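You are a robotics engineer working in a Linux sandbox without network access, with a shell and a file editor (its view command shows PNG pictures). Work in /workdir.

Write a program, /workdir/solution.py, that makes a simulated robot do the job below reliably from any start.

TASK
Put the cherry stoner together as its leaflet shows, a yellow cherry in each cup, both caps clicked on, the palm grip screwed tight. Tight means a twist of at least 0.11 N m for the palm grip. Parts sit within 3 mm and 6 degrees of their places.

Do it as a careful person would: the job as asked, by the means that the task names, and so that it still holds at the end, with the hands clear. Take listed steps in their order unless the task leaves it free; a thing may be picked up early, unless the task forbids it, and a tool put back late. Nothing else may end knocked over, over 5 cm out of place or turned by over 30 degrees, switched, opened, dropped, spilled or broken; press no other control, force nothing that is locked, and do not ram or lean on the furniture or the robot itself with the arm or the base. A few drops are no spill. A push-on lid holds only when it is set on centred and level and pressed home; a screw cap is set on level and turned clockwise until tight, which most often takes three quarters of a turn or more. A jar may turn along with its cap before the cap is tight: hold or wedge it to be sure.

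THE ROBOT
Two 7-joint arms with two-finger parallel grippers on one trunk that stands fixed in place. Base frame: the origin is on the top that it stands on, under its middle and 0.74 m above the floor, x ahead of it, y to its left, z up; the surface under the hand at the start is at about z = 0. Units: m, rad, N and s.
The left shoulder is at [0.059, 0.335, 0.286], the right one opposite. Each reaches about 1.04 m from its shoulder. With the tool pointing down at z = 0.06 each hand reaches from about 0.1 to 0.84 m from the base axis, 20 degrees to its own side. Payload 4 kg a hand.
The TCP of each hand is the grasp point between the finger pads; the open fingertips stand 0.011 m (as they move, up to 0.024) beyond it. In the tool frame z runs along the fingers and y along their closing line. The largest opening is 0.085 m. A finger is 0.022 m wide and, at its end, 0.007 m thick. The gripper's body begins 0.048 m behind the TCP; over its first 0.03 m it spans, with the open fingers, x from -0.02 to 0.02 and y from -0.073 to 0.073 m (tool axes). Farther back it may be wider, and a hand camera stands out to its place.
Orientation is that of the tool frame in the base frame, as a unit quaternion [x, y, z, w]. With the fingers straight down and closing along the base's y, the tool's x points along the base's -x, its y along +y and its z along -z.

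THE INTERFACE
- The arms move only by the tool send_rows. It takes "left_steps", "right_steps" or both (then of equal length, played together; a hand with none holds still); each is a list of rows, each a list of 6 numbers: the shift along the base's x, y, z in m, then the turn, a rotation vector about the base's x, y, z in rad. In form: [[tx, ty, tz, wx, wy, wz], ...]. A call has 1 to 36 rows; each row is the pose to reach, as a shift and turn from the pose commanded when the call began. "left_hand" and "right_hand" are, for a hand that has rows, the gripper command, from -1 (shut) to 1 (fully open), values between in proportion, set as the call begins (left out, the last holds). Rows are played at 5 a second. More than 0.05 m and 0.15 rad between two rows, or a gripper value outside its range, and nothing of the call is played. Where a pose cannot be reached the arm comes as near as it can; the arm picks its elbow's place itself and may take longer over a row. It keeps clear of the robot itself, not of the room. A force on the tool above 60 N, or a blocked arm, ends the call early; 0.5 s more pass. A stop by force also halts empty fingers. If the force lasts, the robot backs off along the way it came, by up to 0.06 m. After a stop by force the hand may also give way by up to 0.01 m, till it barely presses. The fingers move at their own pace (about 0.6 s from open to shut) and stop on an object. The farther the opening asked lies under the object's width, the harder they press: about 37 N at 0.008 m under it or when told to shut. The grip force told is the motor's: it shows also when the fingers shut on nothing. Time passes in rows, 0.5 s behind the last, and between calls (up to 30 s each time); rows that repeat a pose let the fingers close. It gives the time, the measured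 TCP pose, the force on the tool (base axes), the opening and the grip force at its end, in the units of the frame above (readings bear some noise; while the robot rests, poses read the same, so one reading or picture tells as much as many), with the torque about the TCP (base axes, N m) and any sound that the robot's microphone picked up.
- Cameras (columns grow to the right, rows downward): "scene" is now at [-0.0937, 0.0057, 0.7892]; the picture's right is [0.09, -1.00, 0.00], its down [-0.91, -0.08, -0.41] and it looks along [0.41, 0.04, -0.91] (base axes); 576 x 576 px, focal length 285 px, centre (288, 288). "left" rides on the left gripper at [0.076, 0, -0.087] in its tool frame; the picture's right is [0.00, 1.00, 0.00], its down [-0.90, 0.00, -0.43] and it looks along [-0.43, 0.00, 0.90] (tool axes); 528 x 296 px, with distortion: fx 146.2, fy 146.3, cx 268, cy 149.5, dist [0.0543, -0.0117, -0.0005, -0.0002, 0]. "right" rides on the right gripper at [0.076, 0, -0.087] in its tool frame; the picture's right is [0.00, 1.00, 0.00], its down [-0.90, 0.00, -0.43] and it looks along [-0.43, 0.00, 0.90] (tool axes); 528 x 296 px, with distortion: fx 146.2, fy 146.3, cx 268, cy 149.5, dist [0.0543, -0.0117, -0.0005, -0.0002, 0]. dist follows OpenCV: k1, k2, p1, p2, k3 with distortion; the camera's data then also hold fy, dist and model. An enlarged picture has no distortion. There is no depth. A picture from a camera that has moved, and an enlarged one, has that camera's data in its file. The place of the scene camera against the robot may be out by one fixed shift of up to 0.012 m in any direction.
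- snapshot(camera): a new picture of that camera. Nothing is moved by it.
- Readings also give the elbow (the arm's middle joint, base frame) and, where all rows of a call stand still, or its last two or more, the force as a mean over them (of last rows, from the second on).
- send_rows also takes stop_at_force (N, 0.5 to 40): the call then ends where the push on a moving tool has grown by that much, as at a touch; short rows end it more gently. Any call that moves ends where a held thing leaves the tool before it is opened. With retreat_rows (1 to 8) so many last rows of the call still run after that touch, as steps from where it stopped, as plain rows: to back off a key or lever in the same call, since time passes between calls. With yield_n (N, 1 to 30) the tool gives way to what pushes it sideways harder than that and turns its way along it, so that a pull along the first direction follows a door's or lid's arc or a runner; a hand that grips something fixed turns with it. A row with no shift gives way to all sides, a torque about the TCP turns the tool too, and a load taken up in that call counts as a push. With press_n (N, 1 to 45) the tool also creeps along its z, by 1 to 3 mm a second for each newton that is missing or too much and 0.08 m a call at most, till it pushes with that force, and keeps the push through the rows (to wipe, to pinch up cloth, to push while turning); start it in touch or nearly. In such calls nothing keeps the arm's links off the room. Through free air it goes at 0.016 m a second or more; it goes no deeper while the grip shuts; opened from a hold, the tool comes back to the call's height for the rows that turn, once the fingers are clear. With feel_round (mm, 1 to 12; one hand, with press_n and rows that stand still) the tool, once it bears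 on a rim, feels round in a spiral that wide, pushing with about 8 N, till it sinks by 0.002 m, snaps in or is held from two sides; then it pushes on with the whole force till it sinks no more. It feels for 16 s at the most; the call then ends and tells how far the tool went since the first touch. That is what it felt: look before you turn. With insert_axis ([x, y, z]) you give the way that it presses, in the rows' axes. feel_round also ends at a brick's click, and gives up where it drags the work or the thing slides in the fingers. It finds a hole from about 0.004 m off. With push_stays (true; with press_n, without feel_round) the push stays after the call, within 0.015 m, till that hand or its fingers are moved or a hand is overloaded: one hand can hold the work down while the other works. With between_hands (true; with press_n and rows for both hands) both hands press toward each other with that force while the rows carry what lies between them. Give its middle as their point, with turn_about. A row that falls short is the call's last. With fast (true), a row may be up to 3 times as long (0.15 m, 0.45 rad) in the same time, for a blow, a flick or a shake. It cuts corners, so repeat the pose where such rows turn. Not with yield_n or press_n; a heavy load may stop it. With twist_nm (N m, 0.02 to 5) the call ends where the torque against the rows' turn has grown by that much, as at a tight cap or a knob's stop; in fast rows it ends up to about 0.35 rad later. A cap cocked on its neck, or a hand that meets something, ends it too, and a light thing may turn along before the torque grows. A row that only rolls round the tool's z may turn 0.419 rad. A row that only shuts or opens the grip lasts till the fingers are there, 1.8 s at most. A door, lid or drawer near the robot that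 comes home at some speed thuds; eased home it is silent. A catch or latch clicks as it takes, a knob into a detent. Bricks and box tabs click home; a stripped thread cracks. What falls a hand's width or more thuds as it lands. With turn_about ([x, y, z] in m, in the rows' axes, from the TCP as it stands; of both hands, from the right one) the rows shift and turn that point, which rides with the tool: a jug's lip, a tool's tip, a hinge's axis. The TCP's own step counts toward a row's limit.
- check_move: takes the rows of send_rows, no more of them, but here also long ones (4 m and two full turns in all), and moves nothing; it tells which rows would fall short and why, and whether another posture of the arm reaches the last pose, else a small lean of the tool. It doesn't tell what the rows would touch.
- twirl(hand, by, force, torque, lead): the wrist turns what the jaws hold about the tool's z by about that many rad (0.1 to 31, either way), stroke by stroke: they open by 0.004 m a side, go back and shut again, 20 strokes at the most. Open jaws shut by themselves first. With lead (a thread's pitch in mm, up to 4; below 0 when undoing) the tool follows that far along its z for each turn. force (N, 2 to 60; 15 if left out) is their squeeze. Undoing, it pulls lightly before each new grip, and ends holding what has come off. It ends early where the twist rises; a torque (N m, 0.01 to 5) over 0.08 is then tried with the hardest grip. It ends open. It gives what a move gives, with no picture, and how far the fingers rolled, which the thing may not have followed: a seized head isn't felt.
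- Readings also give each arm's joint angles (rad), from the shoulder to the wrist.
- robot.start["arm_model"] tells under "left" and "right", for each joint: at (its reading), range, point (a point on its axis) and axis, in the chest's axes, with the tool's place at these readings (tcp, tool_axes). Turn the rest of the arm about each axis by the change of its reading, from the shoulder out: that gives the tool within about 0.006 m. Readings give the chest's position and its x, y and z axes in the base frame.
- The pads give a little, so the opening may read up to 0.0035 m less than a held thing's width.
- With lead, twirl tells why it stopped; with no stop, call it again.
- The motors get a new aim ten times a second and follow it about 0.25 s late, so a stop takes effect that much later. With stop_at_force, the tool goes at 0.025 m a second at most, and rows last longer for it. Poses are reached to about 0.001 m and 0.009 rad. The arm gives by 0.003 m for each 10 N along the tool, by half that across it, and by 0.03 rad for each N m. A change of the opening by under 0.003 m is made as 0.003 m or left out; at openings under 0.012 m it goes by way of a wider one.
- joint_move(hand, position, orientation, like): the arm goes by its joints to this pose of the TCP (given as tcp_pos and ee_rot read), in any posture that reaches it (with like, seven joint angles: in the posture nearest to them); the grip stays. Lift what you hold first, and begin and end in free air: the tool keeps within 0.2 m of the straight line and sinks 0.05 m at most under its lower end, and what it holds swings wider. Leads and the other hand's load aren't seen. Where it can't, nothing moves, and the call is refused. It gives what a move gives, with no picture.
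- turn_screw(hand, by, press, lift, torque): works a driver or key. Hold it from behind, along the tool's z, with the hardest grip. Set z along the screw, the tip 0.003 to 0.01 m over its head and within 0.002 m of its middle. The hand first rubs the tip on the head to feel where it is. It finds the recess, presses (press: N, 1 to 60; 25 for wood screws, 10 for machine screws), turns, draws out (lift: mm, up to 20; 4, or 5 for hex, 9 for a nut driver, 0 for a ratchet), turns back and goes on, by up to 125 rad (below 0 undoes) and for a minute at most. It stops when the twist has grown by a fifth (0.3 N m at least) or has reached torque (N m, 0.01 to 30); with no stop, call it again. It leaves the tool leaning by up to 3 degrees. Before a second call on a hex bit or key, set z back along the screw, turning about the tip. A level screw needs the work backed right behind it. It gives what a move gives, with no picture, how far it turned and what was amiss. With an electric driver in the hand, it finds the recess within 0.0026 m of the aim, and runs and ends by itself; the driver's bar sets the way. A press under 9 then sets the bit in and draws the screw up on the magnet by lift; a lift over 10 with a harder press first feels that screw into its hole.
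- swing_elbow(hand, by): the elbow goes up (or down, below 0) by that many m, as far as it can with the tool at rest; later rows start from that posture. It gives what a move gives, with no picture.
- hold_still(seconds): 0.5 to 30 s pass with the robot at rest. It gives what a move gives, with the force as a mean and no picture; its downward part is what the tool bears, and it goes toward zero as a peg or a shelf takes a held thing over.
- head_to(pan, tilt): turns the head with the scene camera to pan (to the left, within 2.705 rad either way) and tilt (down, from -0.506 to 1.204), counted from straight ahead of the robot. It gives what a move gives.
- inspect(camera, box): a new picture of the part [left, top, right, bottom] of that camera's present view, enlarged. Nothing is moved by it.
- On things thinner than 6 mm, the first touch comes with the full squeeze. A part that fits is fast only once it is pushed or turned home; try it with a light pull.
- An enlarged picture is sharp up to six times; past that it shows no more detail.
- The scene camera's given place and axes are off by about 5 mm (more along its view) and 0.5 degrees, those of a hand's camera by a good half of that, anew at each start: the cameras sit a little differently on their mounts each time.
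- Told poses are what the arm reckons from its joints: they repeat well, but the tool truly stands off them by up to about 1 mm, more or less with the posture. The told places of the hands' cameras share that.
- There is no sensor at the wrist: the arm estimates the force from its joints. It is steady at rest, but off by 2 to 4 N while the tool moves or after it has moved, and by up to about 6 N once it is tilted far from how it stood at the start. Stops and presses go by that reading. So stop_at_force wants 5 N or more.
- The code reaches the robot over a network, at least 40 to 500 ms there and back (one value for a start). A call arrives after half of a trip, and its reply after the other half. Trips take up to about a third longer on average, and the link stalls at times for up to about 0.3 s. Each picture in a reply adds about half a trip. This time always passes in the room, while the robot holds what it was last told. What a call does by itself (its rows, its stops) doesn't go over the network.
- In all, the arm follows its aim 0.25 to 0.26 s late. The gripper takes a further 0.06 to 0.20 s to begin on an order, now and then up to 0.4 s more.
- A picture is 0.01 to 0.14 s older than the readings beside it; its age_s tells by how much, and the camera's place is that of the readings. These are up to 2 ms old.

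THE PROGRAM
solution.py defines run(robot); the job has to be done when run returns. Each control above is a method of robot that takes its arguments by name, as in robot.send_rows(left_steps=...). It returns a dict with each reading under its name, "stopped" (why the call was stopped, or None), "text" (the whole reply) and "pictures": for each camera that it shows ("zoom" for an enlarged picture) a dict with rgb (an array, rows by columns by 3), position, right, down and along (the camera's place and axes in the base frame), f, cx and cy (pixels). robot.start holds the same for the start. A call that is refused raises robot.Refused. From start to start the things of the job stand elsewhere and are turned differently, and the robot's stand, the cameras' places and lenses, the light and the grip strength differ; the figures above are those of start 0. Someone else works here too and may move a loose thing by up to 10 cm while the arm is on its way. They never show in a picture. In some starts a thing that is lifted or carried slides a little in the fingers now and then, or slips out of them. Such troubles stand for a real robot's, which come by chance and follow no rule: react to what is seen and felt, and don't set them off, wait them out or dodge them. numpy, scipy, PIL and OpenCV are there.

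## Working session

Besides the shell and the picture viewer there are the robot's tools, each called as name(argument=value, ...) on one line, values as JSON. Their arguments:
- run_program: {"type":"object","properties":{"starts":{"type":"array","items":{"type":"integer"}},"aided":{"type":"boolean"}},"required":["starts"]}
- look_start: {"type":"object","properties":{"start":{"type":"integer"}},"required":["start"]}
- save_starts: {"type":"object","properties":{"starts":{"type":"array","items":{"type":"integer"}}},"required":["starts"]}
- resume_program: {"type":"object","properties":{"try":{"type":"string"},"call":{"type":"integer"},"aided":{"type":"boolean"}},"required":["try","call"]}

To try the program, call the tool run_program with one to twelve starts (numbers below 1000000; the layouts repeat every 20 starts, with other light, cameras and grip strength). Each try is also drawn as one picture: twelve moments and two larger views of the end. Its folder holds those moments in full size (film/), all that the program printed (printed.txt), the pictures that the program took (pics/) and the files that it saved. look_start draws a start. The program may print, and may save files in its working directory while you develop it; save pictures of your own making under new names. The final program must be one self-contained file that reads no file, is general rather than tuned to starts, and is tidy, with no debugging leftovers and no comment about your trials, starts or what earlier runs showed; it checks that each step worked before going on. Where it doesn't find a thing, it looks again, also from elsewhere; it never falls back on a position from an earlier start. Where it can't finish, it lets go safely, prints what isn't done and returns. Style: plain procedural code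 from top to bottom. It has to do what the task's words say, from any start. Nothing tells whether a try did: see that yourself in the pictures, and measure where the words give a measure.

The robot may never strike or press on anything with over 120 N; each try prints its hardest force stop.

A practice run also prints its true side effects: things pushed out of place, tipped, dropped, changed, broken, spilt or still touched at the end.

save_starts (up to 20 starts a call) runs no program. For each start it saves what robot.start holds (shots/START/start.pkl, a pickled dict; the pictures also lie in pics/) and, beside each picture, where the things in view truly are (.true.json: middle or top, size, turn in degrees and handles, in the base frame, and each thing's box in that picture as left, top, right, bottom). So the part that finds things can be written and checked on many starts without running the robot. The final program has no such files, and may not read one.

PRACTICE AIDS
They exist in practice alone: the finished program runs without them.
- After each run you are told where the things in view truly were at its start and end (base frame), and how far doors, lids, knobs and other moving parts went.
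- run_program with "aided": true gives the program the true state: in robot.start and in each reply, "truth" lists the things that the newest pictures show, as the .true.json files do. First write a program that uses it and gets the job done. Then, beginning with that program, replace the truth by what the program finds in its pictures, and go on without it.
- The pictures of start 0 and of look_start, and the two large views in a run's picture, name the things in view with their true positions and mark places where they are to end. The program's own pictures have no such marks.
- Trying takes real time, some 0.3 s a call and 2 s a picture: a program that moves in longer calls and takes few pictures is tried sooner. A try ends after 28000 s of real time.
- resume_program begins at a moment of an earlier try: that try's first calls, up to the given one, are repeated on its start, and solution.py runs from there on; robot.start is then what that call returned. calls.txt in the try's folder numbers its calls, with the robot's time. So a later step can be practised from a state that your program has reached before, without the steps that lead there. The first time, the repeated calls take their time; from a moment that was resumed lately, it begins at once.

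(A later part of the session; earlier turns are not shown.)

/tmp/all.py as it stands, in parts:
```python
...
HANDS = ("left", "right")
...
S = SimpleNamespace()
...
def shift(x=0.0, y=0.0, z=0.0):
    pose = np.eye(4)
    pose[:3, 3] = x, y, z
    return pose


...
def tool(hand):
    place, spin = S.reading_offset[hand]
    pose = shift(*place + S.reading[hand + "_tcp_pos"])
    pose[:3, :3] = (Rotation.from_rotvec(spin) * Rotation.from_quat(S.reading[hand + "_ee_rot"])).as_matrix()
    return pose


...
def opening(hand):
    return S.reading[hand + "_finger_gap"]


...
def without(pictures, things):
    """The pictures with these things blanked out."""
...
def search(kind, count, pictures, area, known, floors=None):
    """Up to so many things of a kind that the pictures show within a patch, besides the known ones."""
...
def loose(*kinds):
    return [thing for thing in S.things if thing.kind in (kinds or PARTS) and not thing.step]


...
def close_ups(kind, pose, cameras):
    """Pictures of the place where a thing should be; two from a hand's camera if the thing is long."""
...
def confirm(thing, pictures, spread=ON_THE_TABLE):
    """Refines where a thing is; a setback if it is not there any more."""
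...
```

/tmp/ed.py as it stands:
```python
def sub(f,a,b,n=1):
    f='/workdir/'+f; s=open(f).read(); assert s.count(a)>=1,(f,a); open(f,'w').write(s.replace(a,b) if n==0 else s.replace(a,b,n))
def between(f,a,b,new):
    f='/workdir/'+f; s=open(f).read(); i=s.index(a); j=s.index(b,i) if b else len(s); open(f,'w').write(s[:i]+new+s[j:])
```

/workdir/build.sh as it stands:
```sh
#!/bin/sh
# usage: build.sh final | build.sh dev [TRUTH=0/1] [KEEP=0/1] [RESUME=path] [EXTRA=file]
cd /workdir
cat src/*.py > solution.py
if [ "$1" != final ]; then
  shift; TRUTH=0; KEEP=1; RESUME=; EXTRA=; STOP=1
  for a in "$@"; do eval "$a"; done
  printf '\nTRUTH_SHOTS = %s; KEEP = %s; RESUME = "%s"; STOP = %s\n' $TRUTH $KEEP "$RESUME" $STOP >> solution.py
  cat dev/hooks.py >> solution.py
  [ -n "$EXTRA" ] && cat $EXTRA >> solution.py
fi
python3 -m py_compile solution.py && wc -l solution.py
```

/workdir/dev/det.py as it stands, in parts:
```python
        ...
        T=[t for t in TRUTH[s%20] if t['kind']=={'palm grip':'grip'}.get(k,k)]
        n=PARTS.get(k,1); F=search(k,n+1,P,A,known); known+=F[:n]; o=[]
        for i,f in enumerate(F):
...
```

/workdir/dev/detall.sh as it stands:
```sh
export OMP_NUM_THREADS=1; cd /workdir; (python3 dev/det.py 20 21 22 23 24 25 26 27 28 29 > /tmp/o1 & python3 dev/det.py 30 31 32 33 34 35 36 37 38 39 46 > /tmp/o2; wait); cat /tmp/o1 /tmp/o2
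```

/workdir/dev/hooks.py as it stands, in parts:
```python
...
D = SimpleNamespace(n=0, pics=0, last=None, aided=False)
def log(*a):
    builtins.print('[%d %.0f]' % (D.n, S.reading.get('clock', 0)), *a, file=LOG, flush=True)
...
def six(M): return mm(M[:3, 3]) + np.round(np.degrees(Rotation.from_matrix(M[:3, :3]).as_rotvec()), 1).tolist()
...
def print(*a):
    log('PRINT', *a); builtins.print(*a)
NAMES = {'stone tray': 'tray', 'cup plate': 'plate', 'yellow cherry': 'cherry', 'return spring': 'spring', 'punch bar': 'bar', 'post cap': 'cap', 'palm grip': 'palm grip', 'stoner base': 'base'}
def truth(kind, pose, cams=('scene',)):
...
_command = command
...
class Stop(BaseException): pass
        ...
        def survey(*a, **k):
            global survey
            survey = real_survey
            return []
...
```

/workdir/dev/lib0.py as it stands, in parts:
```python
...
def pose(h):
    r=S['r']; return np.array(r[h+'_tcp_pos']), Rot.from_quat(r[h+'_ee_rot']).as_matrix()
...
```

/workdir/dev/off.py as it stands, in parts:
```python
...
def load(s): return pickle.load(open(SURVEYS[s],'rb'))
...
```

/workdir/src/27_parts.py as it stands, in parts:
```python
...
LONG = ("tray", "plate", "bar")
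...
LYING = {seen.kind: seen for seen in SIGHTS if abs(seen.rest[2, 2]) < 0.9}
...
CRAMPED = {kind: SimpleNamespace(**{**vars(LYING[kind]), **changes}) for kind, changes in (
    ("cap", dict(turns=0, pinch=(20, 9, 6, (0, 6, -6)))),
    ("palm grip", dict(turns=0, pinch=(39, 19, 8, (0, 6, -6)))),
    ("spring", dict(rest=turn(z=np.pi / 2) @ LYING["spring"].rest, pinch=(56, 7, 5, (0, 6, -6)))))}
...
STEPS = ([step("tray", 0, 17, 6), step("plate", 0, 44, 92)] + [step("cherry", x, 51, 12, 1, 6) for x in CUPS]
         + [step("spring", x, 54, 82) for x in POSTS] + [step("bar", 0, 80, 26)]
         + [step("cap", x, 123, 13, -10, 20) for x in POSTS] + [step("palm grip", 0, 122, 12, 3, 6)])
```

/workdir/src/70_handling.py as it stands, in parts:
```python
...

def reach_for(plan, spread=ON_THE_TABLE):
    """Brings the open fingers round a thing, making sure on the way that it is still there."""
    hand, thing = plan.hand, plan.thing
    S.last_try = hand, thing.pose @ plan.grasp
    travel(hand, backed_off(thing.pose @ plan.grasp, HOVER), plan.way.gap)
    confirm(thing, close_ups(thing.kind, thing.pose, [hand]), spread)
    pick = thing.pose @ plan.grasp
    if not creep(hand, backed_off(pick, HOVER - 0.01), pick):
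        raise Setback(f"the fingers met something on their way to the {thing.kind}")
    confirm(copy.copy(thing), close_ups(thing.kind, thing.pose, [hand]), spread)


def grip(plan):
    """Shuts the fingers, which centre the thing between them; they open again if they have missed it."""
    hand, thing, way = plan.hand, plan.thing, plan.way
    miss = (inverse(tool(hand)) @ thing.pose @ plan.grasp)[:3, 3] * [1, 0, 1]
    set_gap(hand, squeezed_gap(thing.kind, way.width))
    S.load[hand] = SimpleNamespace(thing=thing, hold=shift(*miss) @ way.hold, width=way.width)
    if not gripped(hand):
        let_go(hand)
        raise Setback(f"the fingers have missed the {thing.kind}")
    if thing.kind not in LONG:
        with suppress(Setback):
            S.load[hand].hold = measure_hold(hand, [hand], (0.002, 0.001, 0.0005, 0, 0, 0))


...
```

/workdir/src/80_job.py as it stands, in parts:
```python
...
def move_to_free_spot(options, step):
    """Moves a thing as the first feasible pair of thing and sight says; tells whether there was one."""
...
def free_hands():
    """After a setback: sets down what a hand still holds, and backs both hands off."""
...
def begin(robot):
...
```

```bash
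cd /workdir && cat dev/lg.sh; grep -v "inspect\|rows right 36\|rows left" runs/027_start76/log.txt | cut -c1-210 | head -70
```

```text
#!/bin/sh
# dev/lg.sh RUN from to
awk -v a=$2 -v b=$3 '{n=substr($1,2)+0} n>=a && n<=b' /workdir/runs/$1*/log.txt | sed "s/'stopped': 'stopped in r..: //; s/, 'stopped in row.*//; s/the force on the tool changed/FORCE/; s/   */ /g; s/3.141592653589793/pi/; s/-0\.0\b/0/g" | cut -c1-${4:-170}
[492 790]  EXAMINE cap [367.8, -178.9, 9.0, -123.3, 8.3, 123.3]
[494 802]    rows right 25 hand=1.0 -> [308.6, -227.0, 198.9] gap 85.3 F [-1.2, 0.5, -0.8]  
[496 806]    rows right 15 hand=1.0 -> [304.2, -132.4, 199.5] gap 85.3 F [-0.5, 1.8, 0.5]  
[498 810]    rows right 15 hand=1.0 -> [398.7, -121.3, 198.6] gap 85.3 F [-0.6, 0.9, 0.9]  
[500 814]    rows right 15 hand=1.0 -> [417.2, -214.7, 199.7] gap 85.3 F [-0.4, 1.6, 0.7]  
[502 814]    examined [367.6, -178.8, 9.0, -123.4, 8.0, 123.4] TRUE-belief [-0.7, 0.5, -0.0] tilt 90 dyaw -13.1
[502 814] WORK cap [116.0, 0.0, 123.0]
[502 814]  plan cap right cost 2.63 (0, -24, 0) gap 38.0 from [367.6, -178.8, 9.0] to [541.1, -342.7, 28.2]
[503 848]    rows right 11 hand=-0.11 -> [362.3, -212.9, 100.0] gap 38.3 F [0.7, 1.7, 2.7]  
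[504 849]    rows right 1 stop=8.0 -> [362.1, -212.7, 92.2] gap 38.3 F [1.0, 2.3, 2.5]  
[505 849]   confirm cap match 0.74 moved [-0.5, 0.4, -0.1] turned [0.0, 0.0, 0.0] (1 pics to #5)
[506 853]    rows right 3 stop=8.0 -> [358.0, -183.6, 28.1] gap 38.3 F [0.1, 2.3, 2.7]  
[507 853]   confirm cap match 0.73 moved [-0.2, 0.5, -0.2] turned [-0.0, 0.0, 0.0] (1 pics to #6)
[508 854]    rows right 1 hand=-1.0 -> [358.2, -183.7, 28.4] gap 23.2 F [0.3, 2.5, 2.8]  
[509 856]    rows right 1 hand=-0.32 -> [358.2, -183.7, 28.4] gap 29.6 F [0.2, 2.6, 2.8]  
[510 860]    rows right 2 stop=8.0 -> [362.0, -213.1, 93.0] gap 29.6 F [-0.5, 3.3, 1.0]  
[510 860] PRINT Setback: the fingers have missed the cap.
[511 862]    rows right 2 stop=8.0 -> [364.9, -232.6, 138.0] gap 29.6 F [0.5, 2.2, 2.0]  
[512 868]    rows right 23 hand=1.0 -> [444.5, -599.9, 330.2] gap 85.3 F [-1.3, 0.4, 0.5]  
[513 869]    rows right 2 hand=1.0 -> [444.5, -599.6, 330.3] gap 85.3 F [-1.3, 0.4, 0.5]  
[514 870]    rows right 2 hand=1.0 -> [444.5, -599.7, 330.2] gap 85.3 F [-1.3, 0.2, 0.4]  
[523 877]    rows right 16 hand=1.0 -> [460.0, -380.3, 310.0] gap 85.3 F [-0.8, 1.8, 0.6]  
[532 883]    rows right 13 hand=1.0 -> [420.3, -270.0, 240.3] gap 85.3 F [-1.2, -0.1, 0.8]  
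[541 889]    rows right 13 hand=1.0 -> [410.5, -190.2, 240.3] gap 85.3 F [-0.1, 0.6, 0.6]  
[550 894]    rows right 9 hand=1.0 -> [420.0, -219.9, 310.4] gap 85.3 F [-0.6, 1.2, 1.4]  
[559 897]    rows right 2 hand=1.0 -> [420.0, -220.0, 320.0] gap 85.3 F [0.2, 1.3, 1.2]  
[560 901]    rows right 17 hand=1.0 -> [444.9, -600.2, 330.1] gap 85.3 F [-1.2, 1.5, 0.7]  
[560 901]   confirm base match 0.93 moved [0.1, 0.1, -1.2] turned [0.0, -0.0, -0.0] (40 pics to #46)
[560 901] stock missing [] mounted 12 15.2s clutter 117 [('base', [356, -21, 0], 1.77), ('leaflet', [553, -22, 0], 1.27), ('cherry holder', [317, 238, 0], 1.53), ('spring holder', [427, -270, 0], 1.44), ('bar h
[560 901]  EXAMINE cap [366.9, -178.7, 9.0, -124.2, 6.4, 124.2]
[561 922]    rows right 25 hand=1.0 -> [308.4, -227.6, 199.1] gap 85.3 F [-0.4, 0.7, 0.6]  
[563 926]    rows right 15 hand=1.0 -> [303.2, -132.5, 199.0] gap 84.7 F [-2.1, 0.7, 1.2]  
[565 931]    rows right 15 hand=1.0 -> [398.3, -121.4, 199.0] gap 85.3 F [-0.7, 0.9, -0.1]  
[567 935]    rows right 15 hand=1.0 -> [416.6, -214.9, 199.9] gap 85.3 F [0.1, 0.2, -0.3]  
[569 935]    examined [367.5, -179.0, 9.0, -124.0, 6.9, 124.0] TRUE-belief [-0.6, 0.8, -0.0] tilt 90 dyaw 15.2
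[569 935] WORK cap [116.0, 0.0, 123.0]
[569 935]  plan cap right cost 3.02 (0, 35, 3.141592653589793) gap 38.0 from [367.5, -179.0, 9.0] to [450.9, 277.7, 27.8]
[570 971]    rows right 21 hand=-0.11 -> [365.1, -227.4, 100.4] gap 38.0 F [0.5, 3.3, 2.5]  
[571 972]    rows right 1 stop=8.0 -> [365.0, -227.3, 85.2] gap 38.0 F [0.0, 2.7, 1.9]  
[572 972]   confirm cap match 0.81 moved [-0.1, -0.0, 0.0] turned [-0.0, -0.0, -0.0] (1 pics to #51)
[573 976]    rows right 3 stop=8.0 -> [359.0, -187.9, 28.4] gap 38.0 F [0.0, 2.3, 2.1]  
[574 976]   confirm cap match 0.81 moved [0.5, 0.1, -0.1] turned [-0.0, -0.0, -0.0] (1 pics to #52)
[575 978]    rows right 1 hand=-1.0 -> [358.9, -187.8, 28.2] gap 22.9 F [0.1, 2.8, 2.2]  
[576 979]    rows right 1 hand=-0.32 -> [358.9, -187.8, 28.2] gap 29.3 F [0.3, 2.6, 2.2]  
[577 982]    rows right 2 stop=8.0 -> [364.5, -227.2, 86.0] gap 29.3 F [0.3, 2.6, 3.4]  
[577 982] PRINT Setback: the fingers have missed the cap.
[578 985]    rows right 2 stop=8.0 -> [368.5, -256.1, 126.5] gap 29.3 F [-0.6, 4.0, 2.8]  
[579 988]    rows right 13 hand=1.0 -> [444.5, -599.8, 330.8] gap 85.3 F [-0.6, 0.5, 1.6]  
[580 990]    rows right 2 hand=1.0 -> [444.6, -599.5, 330.6] gap 85.3 F [-0.6, 0.5, 1.5]  
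[581 991]    rows right 2 hand=1.0 -> [444.6, -599.5, 330.6] gap 85.3 F [-0.6, 0.4, 1.4]  
[590 998]    rows right 16 hand=1.0 -> [460.1, -380.0, 309.9] gap 85.3 F [-0.3, 1.1, 1.0] sw 0.75 
[599 1004]    rows right 13 hand=1.0 -> [420.2, -269.9, 240.3] gap 85.3 F [-0.4, 1.3, 0.4]  
[608 1009]    rows right 13 hand=1.0 -> [409.7, -190.4, 239.7] gap 85.3 F [0.1, 0.8, 0.6]  
[617 1014]    rows right 9 hand=1.0 -> [419.7, -219.8, 310.2] gap 85.3 F [-1.4, 2.4, 1.9]  
[626 1018]    rows right 2 hand=1.0 -> [420.0, -219.9, 320.0] gap 85.3 F [-0.1, 1.0, 1.7]  
[627 1022]    rows right 17 hand=1.0 -> [445.4, -599.7, 330.2] gap 85.3 F [-2.6, 1.1, 0.6]  
[627 1022]   confirm base match 0.94 moved [-0.1, -0.1, -1.2] turned [0.0, -0.0, 0.0] (40 pics to #92)
[627 1022] stock missing [] mounted 12 16.0s clutter 123 [('base', [356, -21, 0], 1.77), ('leaflet', [553, -23, 0], 1.27), ('cherry holder', [317, 238, 0], 1.53), ('spring holder', [427, -271, 0], 1.44), ('bar 
[627 1022]  EXAMINE cap [370.8, -177.3, 9.0, -126.9, 0.8, 126.9]
[628 1043]    rows right 24 hand=1.0 -> [311.6, -227.2, 198.9] gap 85.3 F [0.4, 1.4, 1.6]  
[630 1047]    rows right 15 hand=1.0 -> [307.2, -132.2, 199.3] gap 85.3 F [-1.1, 1.0, 1.3]  
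[632 1051]    rows right 15 hand=1.0 -> [402.4, -120.6, 198.8] gap 85.3 F [-1.0, 0.9, -0.3]  
[634 1055]    rows right 15 hand=1.0 -> [419.9, -213.9, 199.3] gap 85.3 F [-2.2, 0.4, 0.1]  
[636 1055]    examined [371.3, -177.4, 9.0, -126.3, 2.2, 126.3] TRUE-belief [-0.3, 1.0, -0.0] tilt 90 dyaw -87.0
[636 1055] WORK cap [116.0, 0.0, 123.0]
[636 1055]  plan cap right cost 4.09 (0, -24, 0) gap 38.0 from [371.3, -177.4, 9.0] to [441.9, 167.4, 28.2]
[637 1090]    rows right 13 hand=-0.11 -> [359.9, -212.9, 100.4] gap 37.7 F [0.3, 1.9, 2.5]  
[638 1091]    rows right 1 stop=8.0 -> [360.2, -212.9, 92.1] gap 37.7 F [-0.2, 2.0, 1.6]  
[639 1091]   confirm cap match 0.79 moved [-0.7, 0.1, 0.1] turned [-0.0, -0.0, -0.0] (1 pics to #97)
[640 1095]    rows right 3 stop=8.0 -> [360.3, -184.3, 28.4] gap 37.7 F [-0.2, 3.1, 0.6]  
```

```bash
cd /workdir && grep -v "inspect\|hand=1.0\|rows left" runs/027_start76/log.txt | cut -c1-170 | awk '{n=substr($1,2)+0} n>=640' | grep -v "stock\|confirm base" | head -60
```

```text
[640 1095]    rows right 3 stop=8.0 -> [360.3, -184.3, 28.4] gap 37.7 F [-0.2, 3.1, 0.6]  
[641 1095]   confirm cap match 0.79 moved [-0.1, 0.2, 0.3] turned [0.0, 0.0, -0.0] (1 pics to #98)
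[642 1096]    rows right 1 hand=-1.0 -> [360.3, -184.3, 28.4] gap 20.3 F [0.0, 3.0, 0.6]  
[643 1096]   grip cap match 0.29 moved [-0.1, 0.7, -0.0] turned [-0.0, 0.0, -0.0] (1 pics to #99)
[644 1100]    rows right 2 stop=15 -> [359.8, -202.5, 94.2] gap 20.3 F [-0.6, 1.7, 1.7]  
[645 1104]    rows right 15  -> [442.2, 168.0, 205.2] gap 20.3 F [-0.6, 3.1, 1.0]  
[646 1108]    rows right 3 stop=8.0 -> [441.8, 167.1, 110.0] gap 0.0 F [-0.4, 1.8, 1.6]  {'stopped': 'stopped in r..: the held thing left the tool; ', 'stopped in row 3 (
[646 1108] PRINT Setback: the cap has slipped.
[647 1109]    rows right 1 hand=-0.32 -> [441.9, 167.1, 109.9] gap 28.7 F [-0.4, 1.9, 1.7]  
[648 1113]    rows right 2 stop=8.0 -> [449.3, 139.4, 174.5] gap 28.7 F [-0.9, 3.2, 1.7]  
[697 1153]  EXAMINE cap [528.8, 179.7, 9.0, -46.8, 80.9, 46.8]
[709 1202]    examined [529.0, 179.9, 9.0, -47.0, 80.8, 47.0] TRUE-belief [1.0, 1.4, -0.0] tilt 90 dyaw -53.8
[709 1202] WORK cap [116.0, 0.0, 123.0]
[709 1202]  plan cap left cost 1.09 (0, -12, 3.141592653589793) gap 38.0 from [529.0, 179.9, 9.0] to [441.8, 225.5, 27.5]
[712 1248]   confirm cap match 0.80 moved [0.9, 0.9, -0.1] turned [0.0, -0.0, 0.0] (1 pics to #144)
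[714 1252]   confirm cap match 0.76 moved [0.1, 0.2, -0.5] turned [0.0, -0.0, 0.0] (1 pics to #145)
[717 1258] PRINT Setback: the fingers have missed the cap.
[767 1299]  EXAMINE cap [528.6, 180.0, 9.0, -47.1, 80.8, 47.1]
[779 1348]    examined [528.9, 180.1, 9.0, -47.0, 80.8, 47.0] TRUE-belief [1.1, 1.2, -0.0] tilt 90 dyaw -74.1
[779 1348] WORK cap [116.0, 0.0, 123.0]
[779 1348]  plan cap left cost 1.48 (0, 24, 0) gap 38.0 from [528.9, 180.1, 9.0] to [552.0, 261.6, 28.2]
[782 1390]   confirm cap match 0.77 moved [0.9, 0.7, -0.0] turned [-0.0, 0.0, -0.0] (1 pics to #190)
[784 1394]   confirm cap match 0.74 moved [0.4, 0.1, -0.1] turned [-0.0, 0.0, -0.0] (1 pics to #191)
[786 1396]   grip cap match 0.37 moved [-1.7, 0.6, 0.0] turned [0.0, 0.0, -0.0] (1 pics to #192)
[790 1407]   feel to [552.0, 261.6, 28.2]
[795 1414]   confirm cap match 0.40 moved [-1.4, 0.1, 0.2] turned [0.0, 0.0, -0.1] (2 pics to #194)
[795 1414] PRINT Setback: the cap could not be reached where it lay.
[795 1414] STOP
[795 1414] FINAL [('tray', [0.357, -0.02, 0.029], 0), ('plate', [0.357, -0.02, 0.049], 0), ('cherry', [0.357, -0.004, 0.063], 2), ('cherry', [0.357, 0.06, 0.063], 46), ('
[795 1414] END cpu 309 pics 194
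```

```bash
cd /workdir && cat > /tmp/e.py <<'EOF'
exec(open('/tmp/ed.py').read())
sub('src/70_handling.py','''    S.load[hand] = SimpleNamespace(thing=thing, hold=shift(*miss) @ way.hold, width=way.width)
''','''    width = max(opening(hand), 0.8 * way.width) if thing.seen is CRAMPED.get(thing.kind) else way.width
    S.load[hand] = SimpleNamespace(thing=thing, hold=shift(*miss) @ way.hold, width=width)
''')
EOF
python3 /tmp/e.py; ./build.sh dev TRUTH=1 STOP=4 RESUME=/workdir/runs/022_start42/state0706.pkl
```

```text
1886 solution.py
```

resume_program(try="runs/022_start42", call=706, aided=true)

```text
start 42: the program ran to its end; ended at 1378 s after 129 calls; force stops 0; side effects: none; picture: runs/028_start42/film.png
truly, at the start (base frame, m): stone tray middle [0.463, 0.221, 0.012], turned -93.0 degrees; cup plate middle [0.277, -0.003, 0.005], turned -90.0 degrees; yellow cherry middle [0.122, 0.093, 0.012], turned -136.0 degrees; yellow cherry middle [0.394, 0.353, 0.012], turned -117.0 degrees; yellow cherry middle [0.137, 0.268, 0.012], turned 23.0 degrees; yellow cherry middle [0.405, 0.306, 0.012], turned -92.0 degrees; yellow cherry middle [0.398, 0.263, 0.012], turned -104.0 degrees; yellow cherry middle [0.159, -0.095, 0.012], turned -54.0 degrees; return spring middle [0.243, -0.21, 0.028], turned -106.0 degrees; return spring middle [0.333, -0.359, 0.028], turned -39.0 degrees; punch bar middle [0.453, -0.066, 0.037], turned -90.0 degrees; post cap middle [0.505, 0.033, 0.01], turned -129.0 degrees; palm grip middle [0.322, -0.207, 0.017], turned 84.0 degrees; punch bar holder middle [0.453, -0.066, 0.023], turned -90.0 degrees; cherry stoner leaflet middle [0.647, -0.02, 0.133], turned -90.0 degrees; stoner base middle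 [0.358, -0.02, 0.068], turned -90.0 degrees
truly, at the end (base frame, m): stone tray middle [0.358, -0.021, 0.029], turned -90.0 degrees; cup plate middle [0.358, -0.021, 0.049], turned -90.0 degrees; yellow cherry middle [0.358, -0.005, 0.063], turned 119.0 degrees; yellow cherry middle [0.357, -0.101, 0.063], turned -143.0 degrees; yellow cherry middle [0.358, 0.059, 0.063], turned 158.0 degrees; yellow cherry middle [0.357, -0.069, 0.063], turned 145.0 degrees; yellow cherry middle [0.358, -0.037, 0.063], turned 167.0 degrees; yellow cherry middle [0.358, 0.027, 0.063], turned 47.0 degrees; return spring middle [0.358, -0.137, 0.082], turned 74.0 degrees; return spring middle [0.358, 0.095, 0.082], turned 52.0 degrees; punch bar middle [0.358, -0.019, 0.107], turned -90.0 degrees; post cap middle [0.358, -0.136, 0.133], turned -84.0 degrees; post cap middle [0.358, 0.096, 0.133], turned 70.0 degrees; palm grip middle [0.358, -0.019, 0.139], turned -65.0 degrees; blue chive pot middle [0.438, -0.535, 0.057], turned -90.0 degrees; yellow thyme pot middle [0.298, -0.53, 0.044], turned -90.0 degrees
Setback: the palm grip could not be reached where it lay.
```

```bash
cd /workdir && cat > dev/e8.py <<'EOF'
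def experiment(robot):
    begin(robot); survey()
    part=[t for t in loose('spring') if not t.seen.upright][0]
    part.seen=CRAMPED['spring']
    try:
        log('moved', move_to_free_spot([(part,LYING['spring'])], [s for s in STEPS if s.kind=='spring'][0]))
    except Setback as e:
        print('Setback', e); D.setbacks=-5; free_hands()
    log(six(part.pose), truth('spring', part.pose, HANDS+('scene',)))
EOF
./build.sh dev TRUTH=1 STOP=4 EXTRA=dev/e8.py
```

```text
1895 solution.py
```

run_program(starts=[81], aided=true)

```text
start 81: the program ran to its end; ended at 88 s after 56 calls; force stops 0; side effects: none; picture: runs/029_start81/film.png
truly, at the start (base frame, m): stone tray middle [0.398, 0.295, 0.012], turned -90.0 degrees; cup plate middle [0.19, 0.068, 0.005], turned 78.0 degrees; yellow cherry middle [0.492, 0.27, 0.012], turned -115.0 degrees; yellow cherry middle [0.039, 0.165, 0.012], turned 116.0 degrees; yellow cherry middle [0.134, 0.28, 0.012], turned 179.0 degrees; yellow cherry middle [0.183, 0.329, 0.012], turned -35.0 degrees; yellow cherry middle [0.343, 0.263, 0.012], turned 173.0 degrees; yellow cherry middle [0.201, 0.077, 0.022], turned -120.0 degrees; return spring middle [0.163, -0.099, 0.007], turned -12.0 degrees; return spring middle [0.333, -0.316, 0.028], turned 171.0 degrees; punch bar middle [0.415, 0.011, 0.037], turned -82.0 degrees; post cap middle [0.155, -0.183, 0.01], turned 62.0 degrees; post cap middle [0.159, -0.309, 0.01], turned 141.0 degrees; palm grip middle [0.212, -0.134, 0.017], turned -164.0 degrees; cherry stoner leaflet middle [0.578, -0.005, 0.133], turned -89.0 degrees; spring holder middle [0.378, -0.22, 0.016], turned -90.0 degrees
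truly, at the end (base frame, m): stone tray middle [0.398, 0.295, 0.012], turned -90.0 degrees; cup plate middle [0.19, 0.069, 0.005], turned 78.0 degrees; yellow cherry middle [0.039, 0.165, 0.012], turned 116.0 degrees; yellow cherry middle [0.134, 0.28, 0.012], turned 179.0 degrees; yellow cherry middle [0.183, 0.329, 0.012], turned -35.0 degrees; yellow cherry middle [0.343, 0.263, 0.012], turned 173.0 degrees; yellow cherry middle [0.201, 0.077, 0.022], turned -120.0 degrees; return spring middle [0.163, -0.099, 0.007], turned -12.0 degrees; return spring middle [0.333, -0.316, 0.028], turned 171.0 degrees; punch bar middle [0.415, 0.011, 0.037], turned -82.0 degrees; post cap middle [0.155, -0.183, 0.01], turned 62.0 degrees; post cap middle [0.159, -0.309, 0.01], turned 141.0 degrees; palm grip middle [0.212, -0.134, 0.017], turned -164.0 degrees; stoner base middle [0.308, 0.03, 0.068], turned -90.0 degrees; spring holder middle [0.378, -0.22, 0.016], turned -90.0 degrees; punch bar holder middle [0.415, 0.011, 0.023], turned -82.0 degrees
Setback the spring is not where it was
```

```bash
cd /workdir && grep -v "inspect\|hand=1.0" runs/029_start81/log.txt | cut -c1-900 | head -20
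```

```text
[48 39] offset left [[0.5, -0.6, 0.6], [0.4, 0.1, -0.1]]
[48 39] offset right [[0.1, 0.3, -0.9], [0.1, -0.4, 0.4]]
[48 39] calibrate (np.float64(0.18595689185831488), 690) 2.6s
[48 39] stock missing [] mounted 0 21.1s clutter 109 [('base', [307, 29, 0], 1.74), ('tray', [398, 294, 0], 1.64), ('plate', [189, 69, 0], 1.64), ('leaflet', [485, -7, 0], 1.11), ('bar', [413, 10, 9], 1.82), ('cherry holder', [268, 289, 0], 1.46), ('spring holder', [376, -219, 0], 1.05), ('hidden bar holder', [413, 10, 0], 0.0), ('palm grip', [211, -132, 0], 1.4), ('cap', [153, -181, 0], 1.67), ('cap', [157, -306, 0], 1.6), ('cherry', [342, 263, 0], 1.78), ('cherry', [492, 269, 0], 1.72), ('cherry', [134, 280, 0], 1.72), ('cherry', [182, 328, 0], 1.69), ('cherry', [39, 165, 0], 1.47), ('cherry', [201, 77, 11], 1.12), ('spring', [331, -315, 0], 1.29), ('spring', [155, -124, 7], 1.22)]
[48 39]  plan spring left cost 6.58 (0, 12, 0) gap 65.0 from [155.3, -124.0, 7.0] to [565.5, 304.3, 23.0]
[49 77]    rows left 31 hand=0.53 -> [177.9, -102.9, 159.7] gap 65.3 F [0.7, 1.0, -0.9]  
[50 80]    rows left 2 stop=8.0 -> [177.5, -102.7, 91.3] gap 65.3 F [1.1, 0.5, 0.8]  
[51 80]   confirm spring match 0.42 moved [1.4, -2.0, -0.1] turned [0.0, -0.0, -1.8] (1 pics to #41)
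[52 84]    rows left 3 stop=8.0 -> [165.0, -101.8, 23.6] gap 65.3 F [0.6, -0.2, 1.3]  
[53 84]   confirm FAILED spring match 0.17 moved [2.0, -1.1, -0.2] turned [0.0, -0.0, -0.6] (1 pics to #42)
[53 84] PRINT Setback the spring is not where it was
[54 87]    rows left 2 stop=8.0 -> [175.1, -104.2, 72.5] gap 65.3 F [-0.3, 0.6, -0.6]  
[55 87] [155.8, -125.8, 7.0, -59.4, 75.1, 59.4] TRUE-belief [0.7, -0.4, 0.0] tilt 90 dyaw -88.2
[55 87] FINAL [('tray', [0.398, 0.295, 0.012], 0), ('plate', [0.19, 0.069, 0.005], 0), ('cherry', [0.492, 0.27, 0.012], 0), ('cherry', [0.039, 0.165, 0.012], 0), ('cherry', [0.134, 0.28, 0.012], 0), ('cherry', [0.183, 0.329, 0.012], 142), ('cherry', [0.343, 0.263, 0.012], 0), ('cherry', [0.201, 0.077, 0.022], 0), ('spring', [0.163, -0.099, 0.007], 90), ('spring', [0.333, -0.316, 0.028], 0), ('bar', [0.415, 0.011, 0.037], 0), ('cap', [0.155, -0.183, 0.01], 0), ('cap', [0.159, -0.309, 0.01], 0), ('palm grip', [0.212, -0.134, 0.017], 0), ('base', [0.308, 0.03, 0.068], 0)]
[55 87] END cpu 38 pics 42
```

```bash
cd /workdir && cat > /tmp/e.py <<'EOF'
exec(open('/tmp/ed.py').read())
sub('src/70_handling.py','if thing.seen is CRAMPED.get(thing.kind) else','if cramped(thing) else')
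sub('src/70_handling.py','''    confirm(copy.copy(thing), close_ups(thing.kind, thing.pose, [hand]), spread)
''','''    if not cramped(thing):
        confirm(copy.copy(thing), close_ups(thing.kind, thing.pose, [hand]), spread)
''')
sub('src/70_handling.py','''def reach_for(''','''def cramped(thing):
    return thing.seen is CRAMPED.get(thing.kind)


def reach_for(''')
EOF
python3 /tmp/e.py; ./build.sh dev TRUTH=1 STOP=4 EXTRA=dev/e8.py
```

```text
1900 solution.py
```

run_program(starts=[81], aided=true)

```text
start 81: the program ran to its end; ended at 108 s after 65 calls; force stops 0; side effects: none; picture: runs/030_start81/film.png
truly, at the start (base frame, m): stone tray middle [0.398, 0.295, 0.012], turned -90.0 degrees; cup plate middle [0.19, 0.068, 0.005], turned 78.0 degrees; yellow cherry middle [0.492, 0.27, 0.012], turned -115.0 degrees; yellow cherry middle [0.039, 0.165, 0.012], turned 116.0 degrees; yellow cherry middle [0.134, 0.28, 0.012], turned 179.0 degrees; yellow cherry middle [0.183, 0.329, 0.012], turned -35.0 degrees; yellow cherry middle [0.343, 0.263, 0.012], turned 173.0 degrees; yellow cherry middle [0.201, 0.077, 0.022], turned -120.0 degrees; return spring middle [0.163, -0.099, 0.007], turned -12.0 degrees; return spring middle [0.333, -0.316, 0.028], turned 171.0 degrees; punch bar middle [0.415, 0.011, 0.037], turned -82.0 degrees; post cap middle [0.155, -0.183, 0.01], turned 62.0 degrees; post cap middle [0.159, -0.309, 0.01], turned 141.0 degrees; palm grip middle [0.212, -0.134, 0.017], turned -164.0 degrees; cherry stoner leaflet middle [0.578, -0.005, 0.133], turned -89.0 degrees; spring holder middle [0.378, -0.22, 0.016], turned -90.0 degrees
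truly, at the end (base frame, m): stone tray middle [0.398, 0.295, 0.012], turned -90.0 degrees; cup plate middle [0.189, 0.065, 0.005], turned 78.0 degrees; yellow cherry middle [0.039, 0.165, 0.012], turned 116.0 degrees; yellow cherry middle [0.134, 0.28, 0.012], turned 179.0 degrees; yellow cherry middle [0.183, 0.329, 0.012], turned -35.0 degrees; yellow cherry middle [0.343, 0.263, 0.012], turned 173.0 degrees; yellow cherry middle [0.2, 0.071, 0.022], turned -121.0 degrees; return spring middle [0.263, -0.188, 0.007], turned 105.0 degrees; return spring middle [0.333, -0.316, 0.028], turned 171.0 degrees; punch bar middle [0.415, 0.011, 0.037], turned -82.0 degrees; post cap middle [0.155, -0.183, 0.01], turned 62.0 degrees; post cap middle [0.159, -0.309, 0.01], turned 141.0 degrees; palm grip middle [0.212, -0.134, 0.017], turned -164.0 degrees; spring holder middle [0.378, -0.22, 0.016], turned -90.0 degrees; stoner base middle [0.308, 0.03, 0.068], turned -90.0 degrees; orange basil pot middle [0.338, -0.395, 0.046], turned -90.0 degrees
```

```bash
cd /workdir && grep -v "inspect\|hand=1.0" runs/030_start81/log.txt | cut -c1-200 | sed -n '5,22p'
```

```text
[48 39]  plan spring left cost 7.61 (0, 12, 0) gap 65.0 from [155.0, -123.9, 7.0] to [263.2, -187.4, 23.0]
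[49 77]    rows left 31 hand=0.53 -> [177.3, -103.1, 159.7] gap 65.3 F [0.5, 1.1, -0.7]  
[50 80]    rows left 2 stop=8.0 -> [177.5, -103.1, 91.8] gap 65.3 F [1.2, 0.4, 0.7]  
[51 80]   confirm spring match 0.38 moved [0.7, -1.8, -0.1] turned [0.0, -0.0, -0.5] (1 pics to #41)
[52 84]    rows left 3 stop=8.0 -> [164.0, -102.0, 23.8] gap 65.3 F [1.0, 0.1, 1.5]  
[53 86]    rows left 1 hand=-1.0 -> [164.5, -102.0, 25.5] gap 56.0 F [0.0, 1.2, 4.5]  
[54 86]   grip spring match 0.21 moved [-1.1, 0.3, -0.1] turned [0.0, -0.0, -0.0] (1 pics to #42)
[55 90]    rows left 2 stop=15 -> [172.9, -103.3, 92.3] gap 56.0 F [1.9, 0.5, -0.8]  
[56 94]    rows left 19  -> [263.5, -188.4, 100.6] gap 56.0 F [0.4, 1.1, -1.1]  
[57 96]    rows left 1 stop=8.0 -> [263.2, -187.5, 92.5] gap 56.0 F [0.3, 0.3, 1.1]  
[58 99]    rows left 2 stop=8.0 -> [263.2, -187.1, 32.1] gap 56.0 F [-0.3, 0.3, -0.2]  
[58 99]   feel to [263.2, -187.4, 23.0]
[59 101]    rows left 7 stop=6.0 -> [263.6, -187.5, 25.5] gap 56.0 F [0.2, 0.8, 0.2]  {'stopped': 'stopped in r..: the force on the tool changed ', 'stopped in row 7 (left hand)': 'the force on the to
[60 102]    rows left 1 hand=0.53 -> [263.6, -187.4, 25.4] gap 65.6 F [0.2, 0.6, -0.3]  
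[61 106]    rows left 2 stop=8.0 -> [259.8, -173.7, 94.2] gap 65.6 F [0.4, 0.4, -0.9]  
[63 106]   confirm spring match 0.33 moved [-0.7, 0.3, -0.5] turned [-0.0, -0.0, -0.7] (2 pics to #44)
[63 106] moved True
[64 106] [290.5, -183.3, 7.0, 119.7, 15.0, -119.7] TRUE-belief [-0.4, 2.2, 0.0] tilt 90 dyaw -48.3
```

```bash
cd /workdir && python3 - <<'EOF'
exec(open('/tmp/ed.py').read())
sub('dev/det.py',"F=search(k,n+1,P,A,known)","F=search(k,n+1,without(P,known) if 'holder' in k else P,A,known)")
EOF
timeout 570 sh dev/detall.sh | sed 's/clutter [0-9]* y[^;]*; //'
```

```text
20 21s bab 177; trt 174; plp 168; lel 118; bab 181; chh 144; sph 140; pag 149; cac 185 156; chc 182 174 170 168 166 165; sps 131 131
21 23s bab 175; trt 151; plp 166; lel 103; bab 184; chh 126; sph 133; pag 143; cac 175 172; chc 178 172 170(-3 -1 -0) 161(-3 -2 0) 144 120; sps 140 133L
22 28s bab 174; trt 165; plp 180; lel 124; bab 187; chh 147; sph 144; pag 161; cac 174 170; chc 183 183 182 172 170 165; sps 143 140
23 29s bab 177; trt 159; plp 172; lel 102; bab 169; chh 145; sph 143; pag 135; cac 178 168; chc 168 167 166 157 150 145; sps 138 134
24 31s bab 175; trt 166; plp 182; lel 119; bab 147L; chh 137; sph 141; bah 77(-0 -8 0); pag 162; cac 174 172; chc 184 179(-1 -3 -0) 174 166 166(-1 -3 0) 156; sps 139 139
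25 29s bab 175; trt 154; plp 163; lel 112; bab 183; chh 134; sph 122; pag 155; cac 181 165; chc 153 152 152 128 127 120; sps 135 132
26 29s bab 174; trt 159; plp 171(-1 -3 -0); lel 114 x93; bab 185; chh 113(-2 -3 -1); sph 131; pag 152; cac 177 167(-0 -3 0); chc 176(-3 -2 -0) 140 135(-3 -1 -1) 129(-2 -3 -0) MISSING; sps 143 141
27 33s bab 178; trt 168; plp 180; lel 118; bab 174; chh 144; sph 146; pag 150; cac 183 179; chc 177 176 170 145 139 139; sps 139 128
28 31s bab 171; trt 163; plp 166; lel 120; bab 184; chh 137; sph 129; pag 151; cac 177 172; chc 174 172 164 160 130 129; sps 129 124
29 29s bab 172; trt 152(-1 3 0); plp 176; lel 114; bab 186; chh 151; sph 136; pag 145; cac 173 172; chc 179 174 173 172 167 164; sps 136 135
30 21s bab 175; trt 160; plp 170; lel 119 x83; bab 180; chh 134; sph 141; pag 158; cac 184 182; chc 168 162 161 155 148 124; sps 135 134 x97L
31 23s bab 175; trt 150; plp 177; lel 107; bab 166; chh 152; sph 144; pag 156; cac 175 166; chc 180 176 176 171 168 165; sps 138 134
32 29s bab 178; trt 161; plp 172; lel 126; bab 183; chh 125; sph 132; pag 149; cac 188 178; chc 181 173 170 169 169 167; sps 145 139
33 26s bab 177; trt 160; plp 175; lel 109; bab 187; chh 125; sph 117; pag 137; cac 174 160; chc 163 148 136 125 125 118; sps 139 131
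34 27s bab 176; trt 158; plp 175; lel 127; bab 187; chh 142; sph 144; pag 149; cac 178 174; chc 181 179 171 171 157 156; sps 131 119
35 27s bab 174; trt 154; plp 166; lel 115; bab 180; chh 149; sph 127; pag 139; cac 181 164; chc 180 168 168 165 164 164; sps 148 133
36 34s bab 172; trt 163(2 1 0); plp 161; lel 124; bab 104L; chh 129; sph 136; bah 85(1 -3 0); pag 136; cac 184 162; chc 176(2 1 0) 168(3 -0 0) 167 165 163 162; sps 144 138
37 30s bab 176; trt 163; plp 173; lel 118; bab 181; chh 144; sph 137; pag 138; cac 157 146; chc 178 173 167 159 155 137; sps 143 136
38 33s bab 177; trt 158; plp 156; lel 110; bab 143L; chh 141; sph 123; bah 69(-1 -7 0); pag 161; cac 177 172; chc 180 174 172 156(-3 -1 0) 152 152; sps 130 105
39 31s bab 177; trt 166; plp 140; lel 118; bab 106L; chh 135; sph 137; bah 76; pag 140; cac 181 177; chc 175 175 168 165 163 157; sps 147 140
46 25s bab 174; trt 164; plp 171; lel 107 x93; bab 185; chh 125; sph 147; pag 150; cac 174 163; chc 177 161 161(-2 2 0) 159 156 154; sps 144 132
```

```bash
cd /workdir && cat dev/dropflow.py dev/res.py dev/stat.py; grep -h "PRINT" runs/02[0-4]*/log.txt | sed 's/.*PRINT //' | sort | uniq -c | sort -rn; ls -d runs/02[0-4]* | wc -l
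```

```text
_insert = insert
DROPPED = {}
def insert(hand, step, spin, base):
    if DROPPED.get(step.kind, 0) < {'cap': 2, 'palm grip': 2}.get(step.kind, 0):
        DROPPED[step.kind] = DROPPED.get(step.kind, 0) + 1
        a = S.aim[hand]; b = raised(a, 0.05); move(hand, b)
        d = unit((S.base.pose[:3, 3] - b[:3, 3]) * [1, 1, 0])
        log('TESTDROP', step.kind)
        play({hand: trace(hand, [b, shift(*d * 0.05) @ raised(b, 0.05)])}, gap=S.load[hand].width + 0.012)
        set_gap(hand, 0)
        check_grip(hand)
    _insert(hand, step, spin, base)
# result summary: python3 dev/res.py RUNPREFIX
import re,sys,glob,ast,numpy as np
Z={'tray':[.029],'plate':[.049],'cherry':[.062,.063],'spring':[.082],'bar':[.107],'cap':[.133],'palm grip':[.139]}
for f in sorted(glob.glob('/workdir/runs/'+sys.argv[1]+'*/log.txt')):
    L=open(f).read().split('\n'); fin=[l for l in L if 'FINAL' in l]
    bad=[]
    if fin:
        T=ast.literal_eval(fin[0][fin[0].index('FINAL')+6:])
        bad=[(k,np.round(np.array(c)*1000).astype(int).tolist(),t) for k,c,t in T if k in Z and (min(abs(c[2]-z) for z in Z[k])>0.0009 or (t>4 and k!='cherry'))]
    sb=[re.sub(r'\[(\d+) \d+\] PRINT (Setback: )?(the )?',r'\1:',l) for l in L if 'PRINT' in l]
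    print(f.split('/')[-2],'BAD %s'%bad if bad else 'ok',sb,'CRASH' if any('Traceback' in l for l in L) else '')
import re,sys,glob,collections,numpy as np
for f in sorted(glob.glob('/workdir/runs/'+sys.argv[1]+'*/log.txt')):
    out=[];cur=None
    for l in open(f):
        m=re.match(r'\[(\d+) (\d+)\] +(.*)',l)
        if not m: continue
        t=m.group(3)
        if t.startswith('WORK'): cur=[t[5:t.index('[')-1][:4],m.group(1),'']; out.append(cur)
        elif cur is None: continue
        elif t.startswith('plan'): cur[2]+='L' if ' left ' in t else 'R'
        elif 'SLID' in t: cur[2]+='~'
        elif t.startswith('PRINT'): cur[2]+='!'
        elif t.startswith('rows'):
            if 'held thing' in t: cur[2]+='X'
            elif 'stopped' in t: cur[2]+='s'
            if 'snap' in t: cur[2]+='*'
            if 'thud' in t: cur[2]+='T'
            if 'out of reach' in t: cur[2]+='o'
        elif t.startswith('twirl'): cur[2]+='w'
        elif t.startswith('joint_move'): cur[2]+='j'
    print(f.split('/')[-2],' '.join('%s%s:%s'%(a[:2],b if set(c)-set('LRw*') else '',c) for a,b,c in out))
     29 Setback: the cap is not properly in the fingers.
     15 Setback: the cap cannot be reached.
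     10 Setback: the palm grip is not properly in the fingers.
      8 Setback: the cap is not fast.
      7 Setback: no cherry can be found.
      6 Setback: the palm grip cannot be reached.
      6 Setback: no bar can be found.
      4 Setback: no palm grip can be found.
      3 Setback: the cap is not where it was.
      2 the cap is not where it was
      2 Setback: the tray is not where it was.
      2 Setback: the spring is not properly in the fingers.
      2 Setback: the palm grip is not where it was.
      2 Setback: the cherry cannot be made out in the fingers.
      2 Setback: the cap has slipped.
      2 Setback: the bar is not where it was.
      1 the tray is not properly in the fingers
      1 the spring is not where it was
      1 the plate is not where it was
      1 Setback: the tray met something above its seat.
      1 Setback: the spring does not go into its seat.
      1 Setback: the plate is not where it was.
      1 Setback: the plate has slipped.
      1 Setback: the fingers met something on their way to the tray.
      1 Setback: the fingers met something on their way to the plate.
      1 Setback: the fingers did not come free of the palm grip.
      1 Setback: the cherry is not in its seat.
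      1 Setback: the cap does not go into its seat.
      1 Setback: the cap cannot be made out in the fingers.
      1 Setback: the bar met something above its seat.
      1 Setback: the bar is not properly in the fingers.
40
```

```bash
cd /workdir && cat > dev/droplong.py <<'EOF'

_play = play
DROPPED = {}
def play(paths, gap=None, **options):
    hand = list(paths)[0]; load = S.load[hand]
    if len(paths) == 1 and load and load.thing.kind in DROPKINDS and not options and len(paths[hand]) > 5 and load.thing.kind not in DROPPED:
        rng = np.random.default_rng(int(abs(S.base.pose[0, 3]) * 1e7))
        u = rng.uniform(0.35, 1.1, 3)[LONG.index(load.thing.kind)]
        DROPPED[load.thing.kind] = 1; poses = paths[hand]; n = min(int(u * len(poses)), len(poses) - 1)
        _play({hand: poses[:n]})
        log('TESTDROP', load.thing.kind, '%.2f' % u, six(tool(hand) @ load.hold))
        _play({hand: poses[n:n + 1] * 3}, gap=load.width + 0.012); _play({hand: [S.aim[hand]]}, gap=0.0)
        log('AFTER', [(t['centre'], t['tilt'], t['yaw']) for c in ('scene', hand) for t in _command('snapshot', camera=c).get('truth', []) if NAMES.get(t['name']) == load.thing.kind]); D.n += 2
        return False
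    return _play(paths, gap=gap, **options)
DROPKINDS = LONG
EOF
./build.sh dev TRUTH=0 STOP=7 EXTRA=dev/droplong.py
```

```text
1907 solution.py
```

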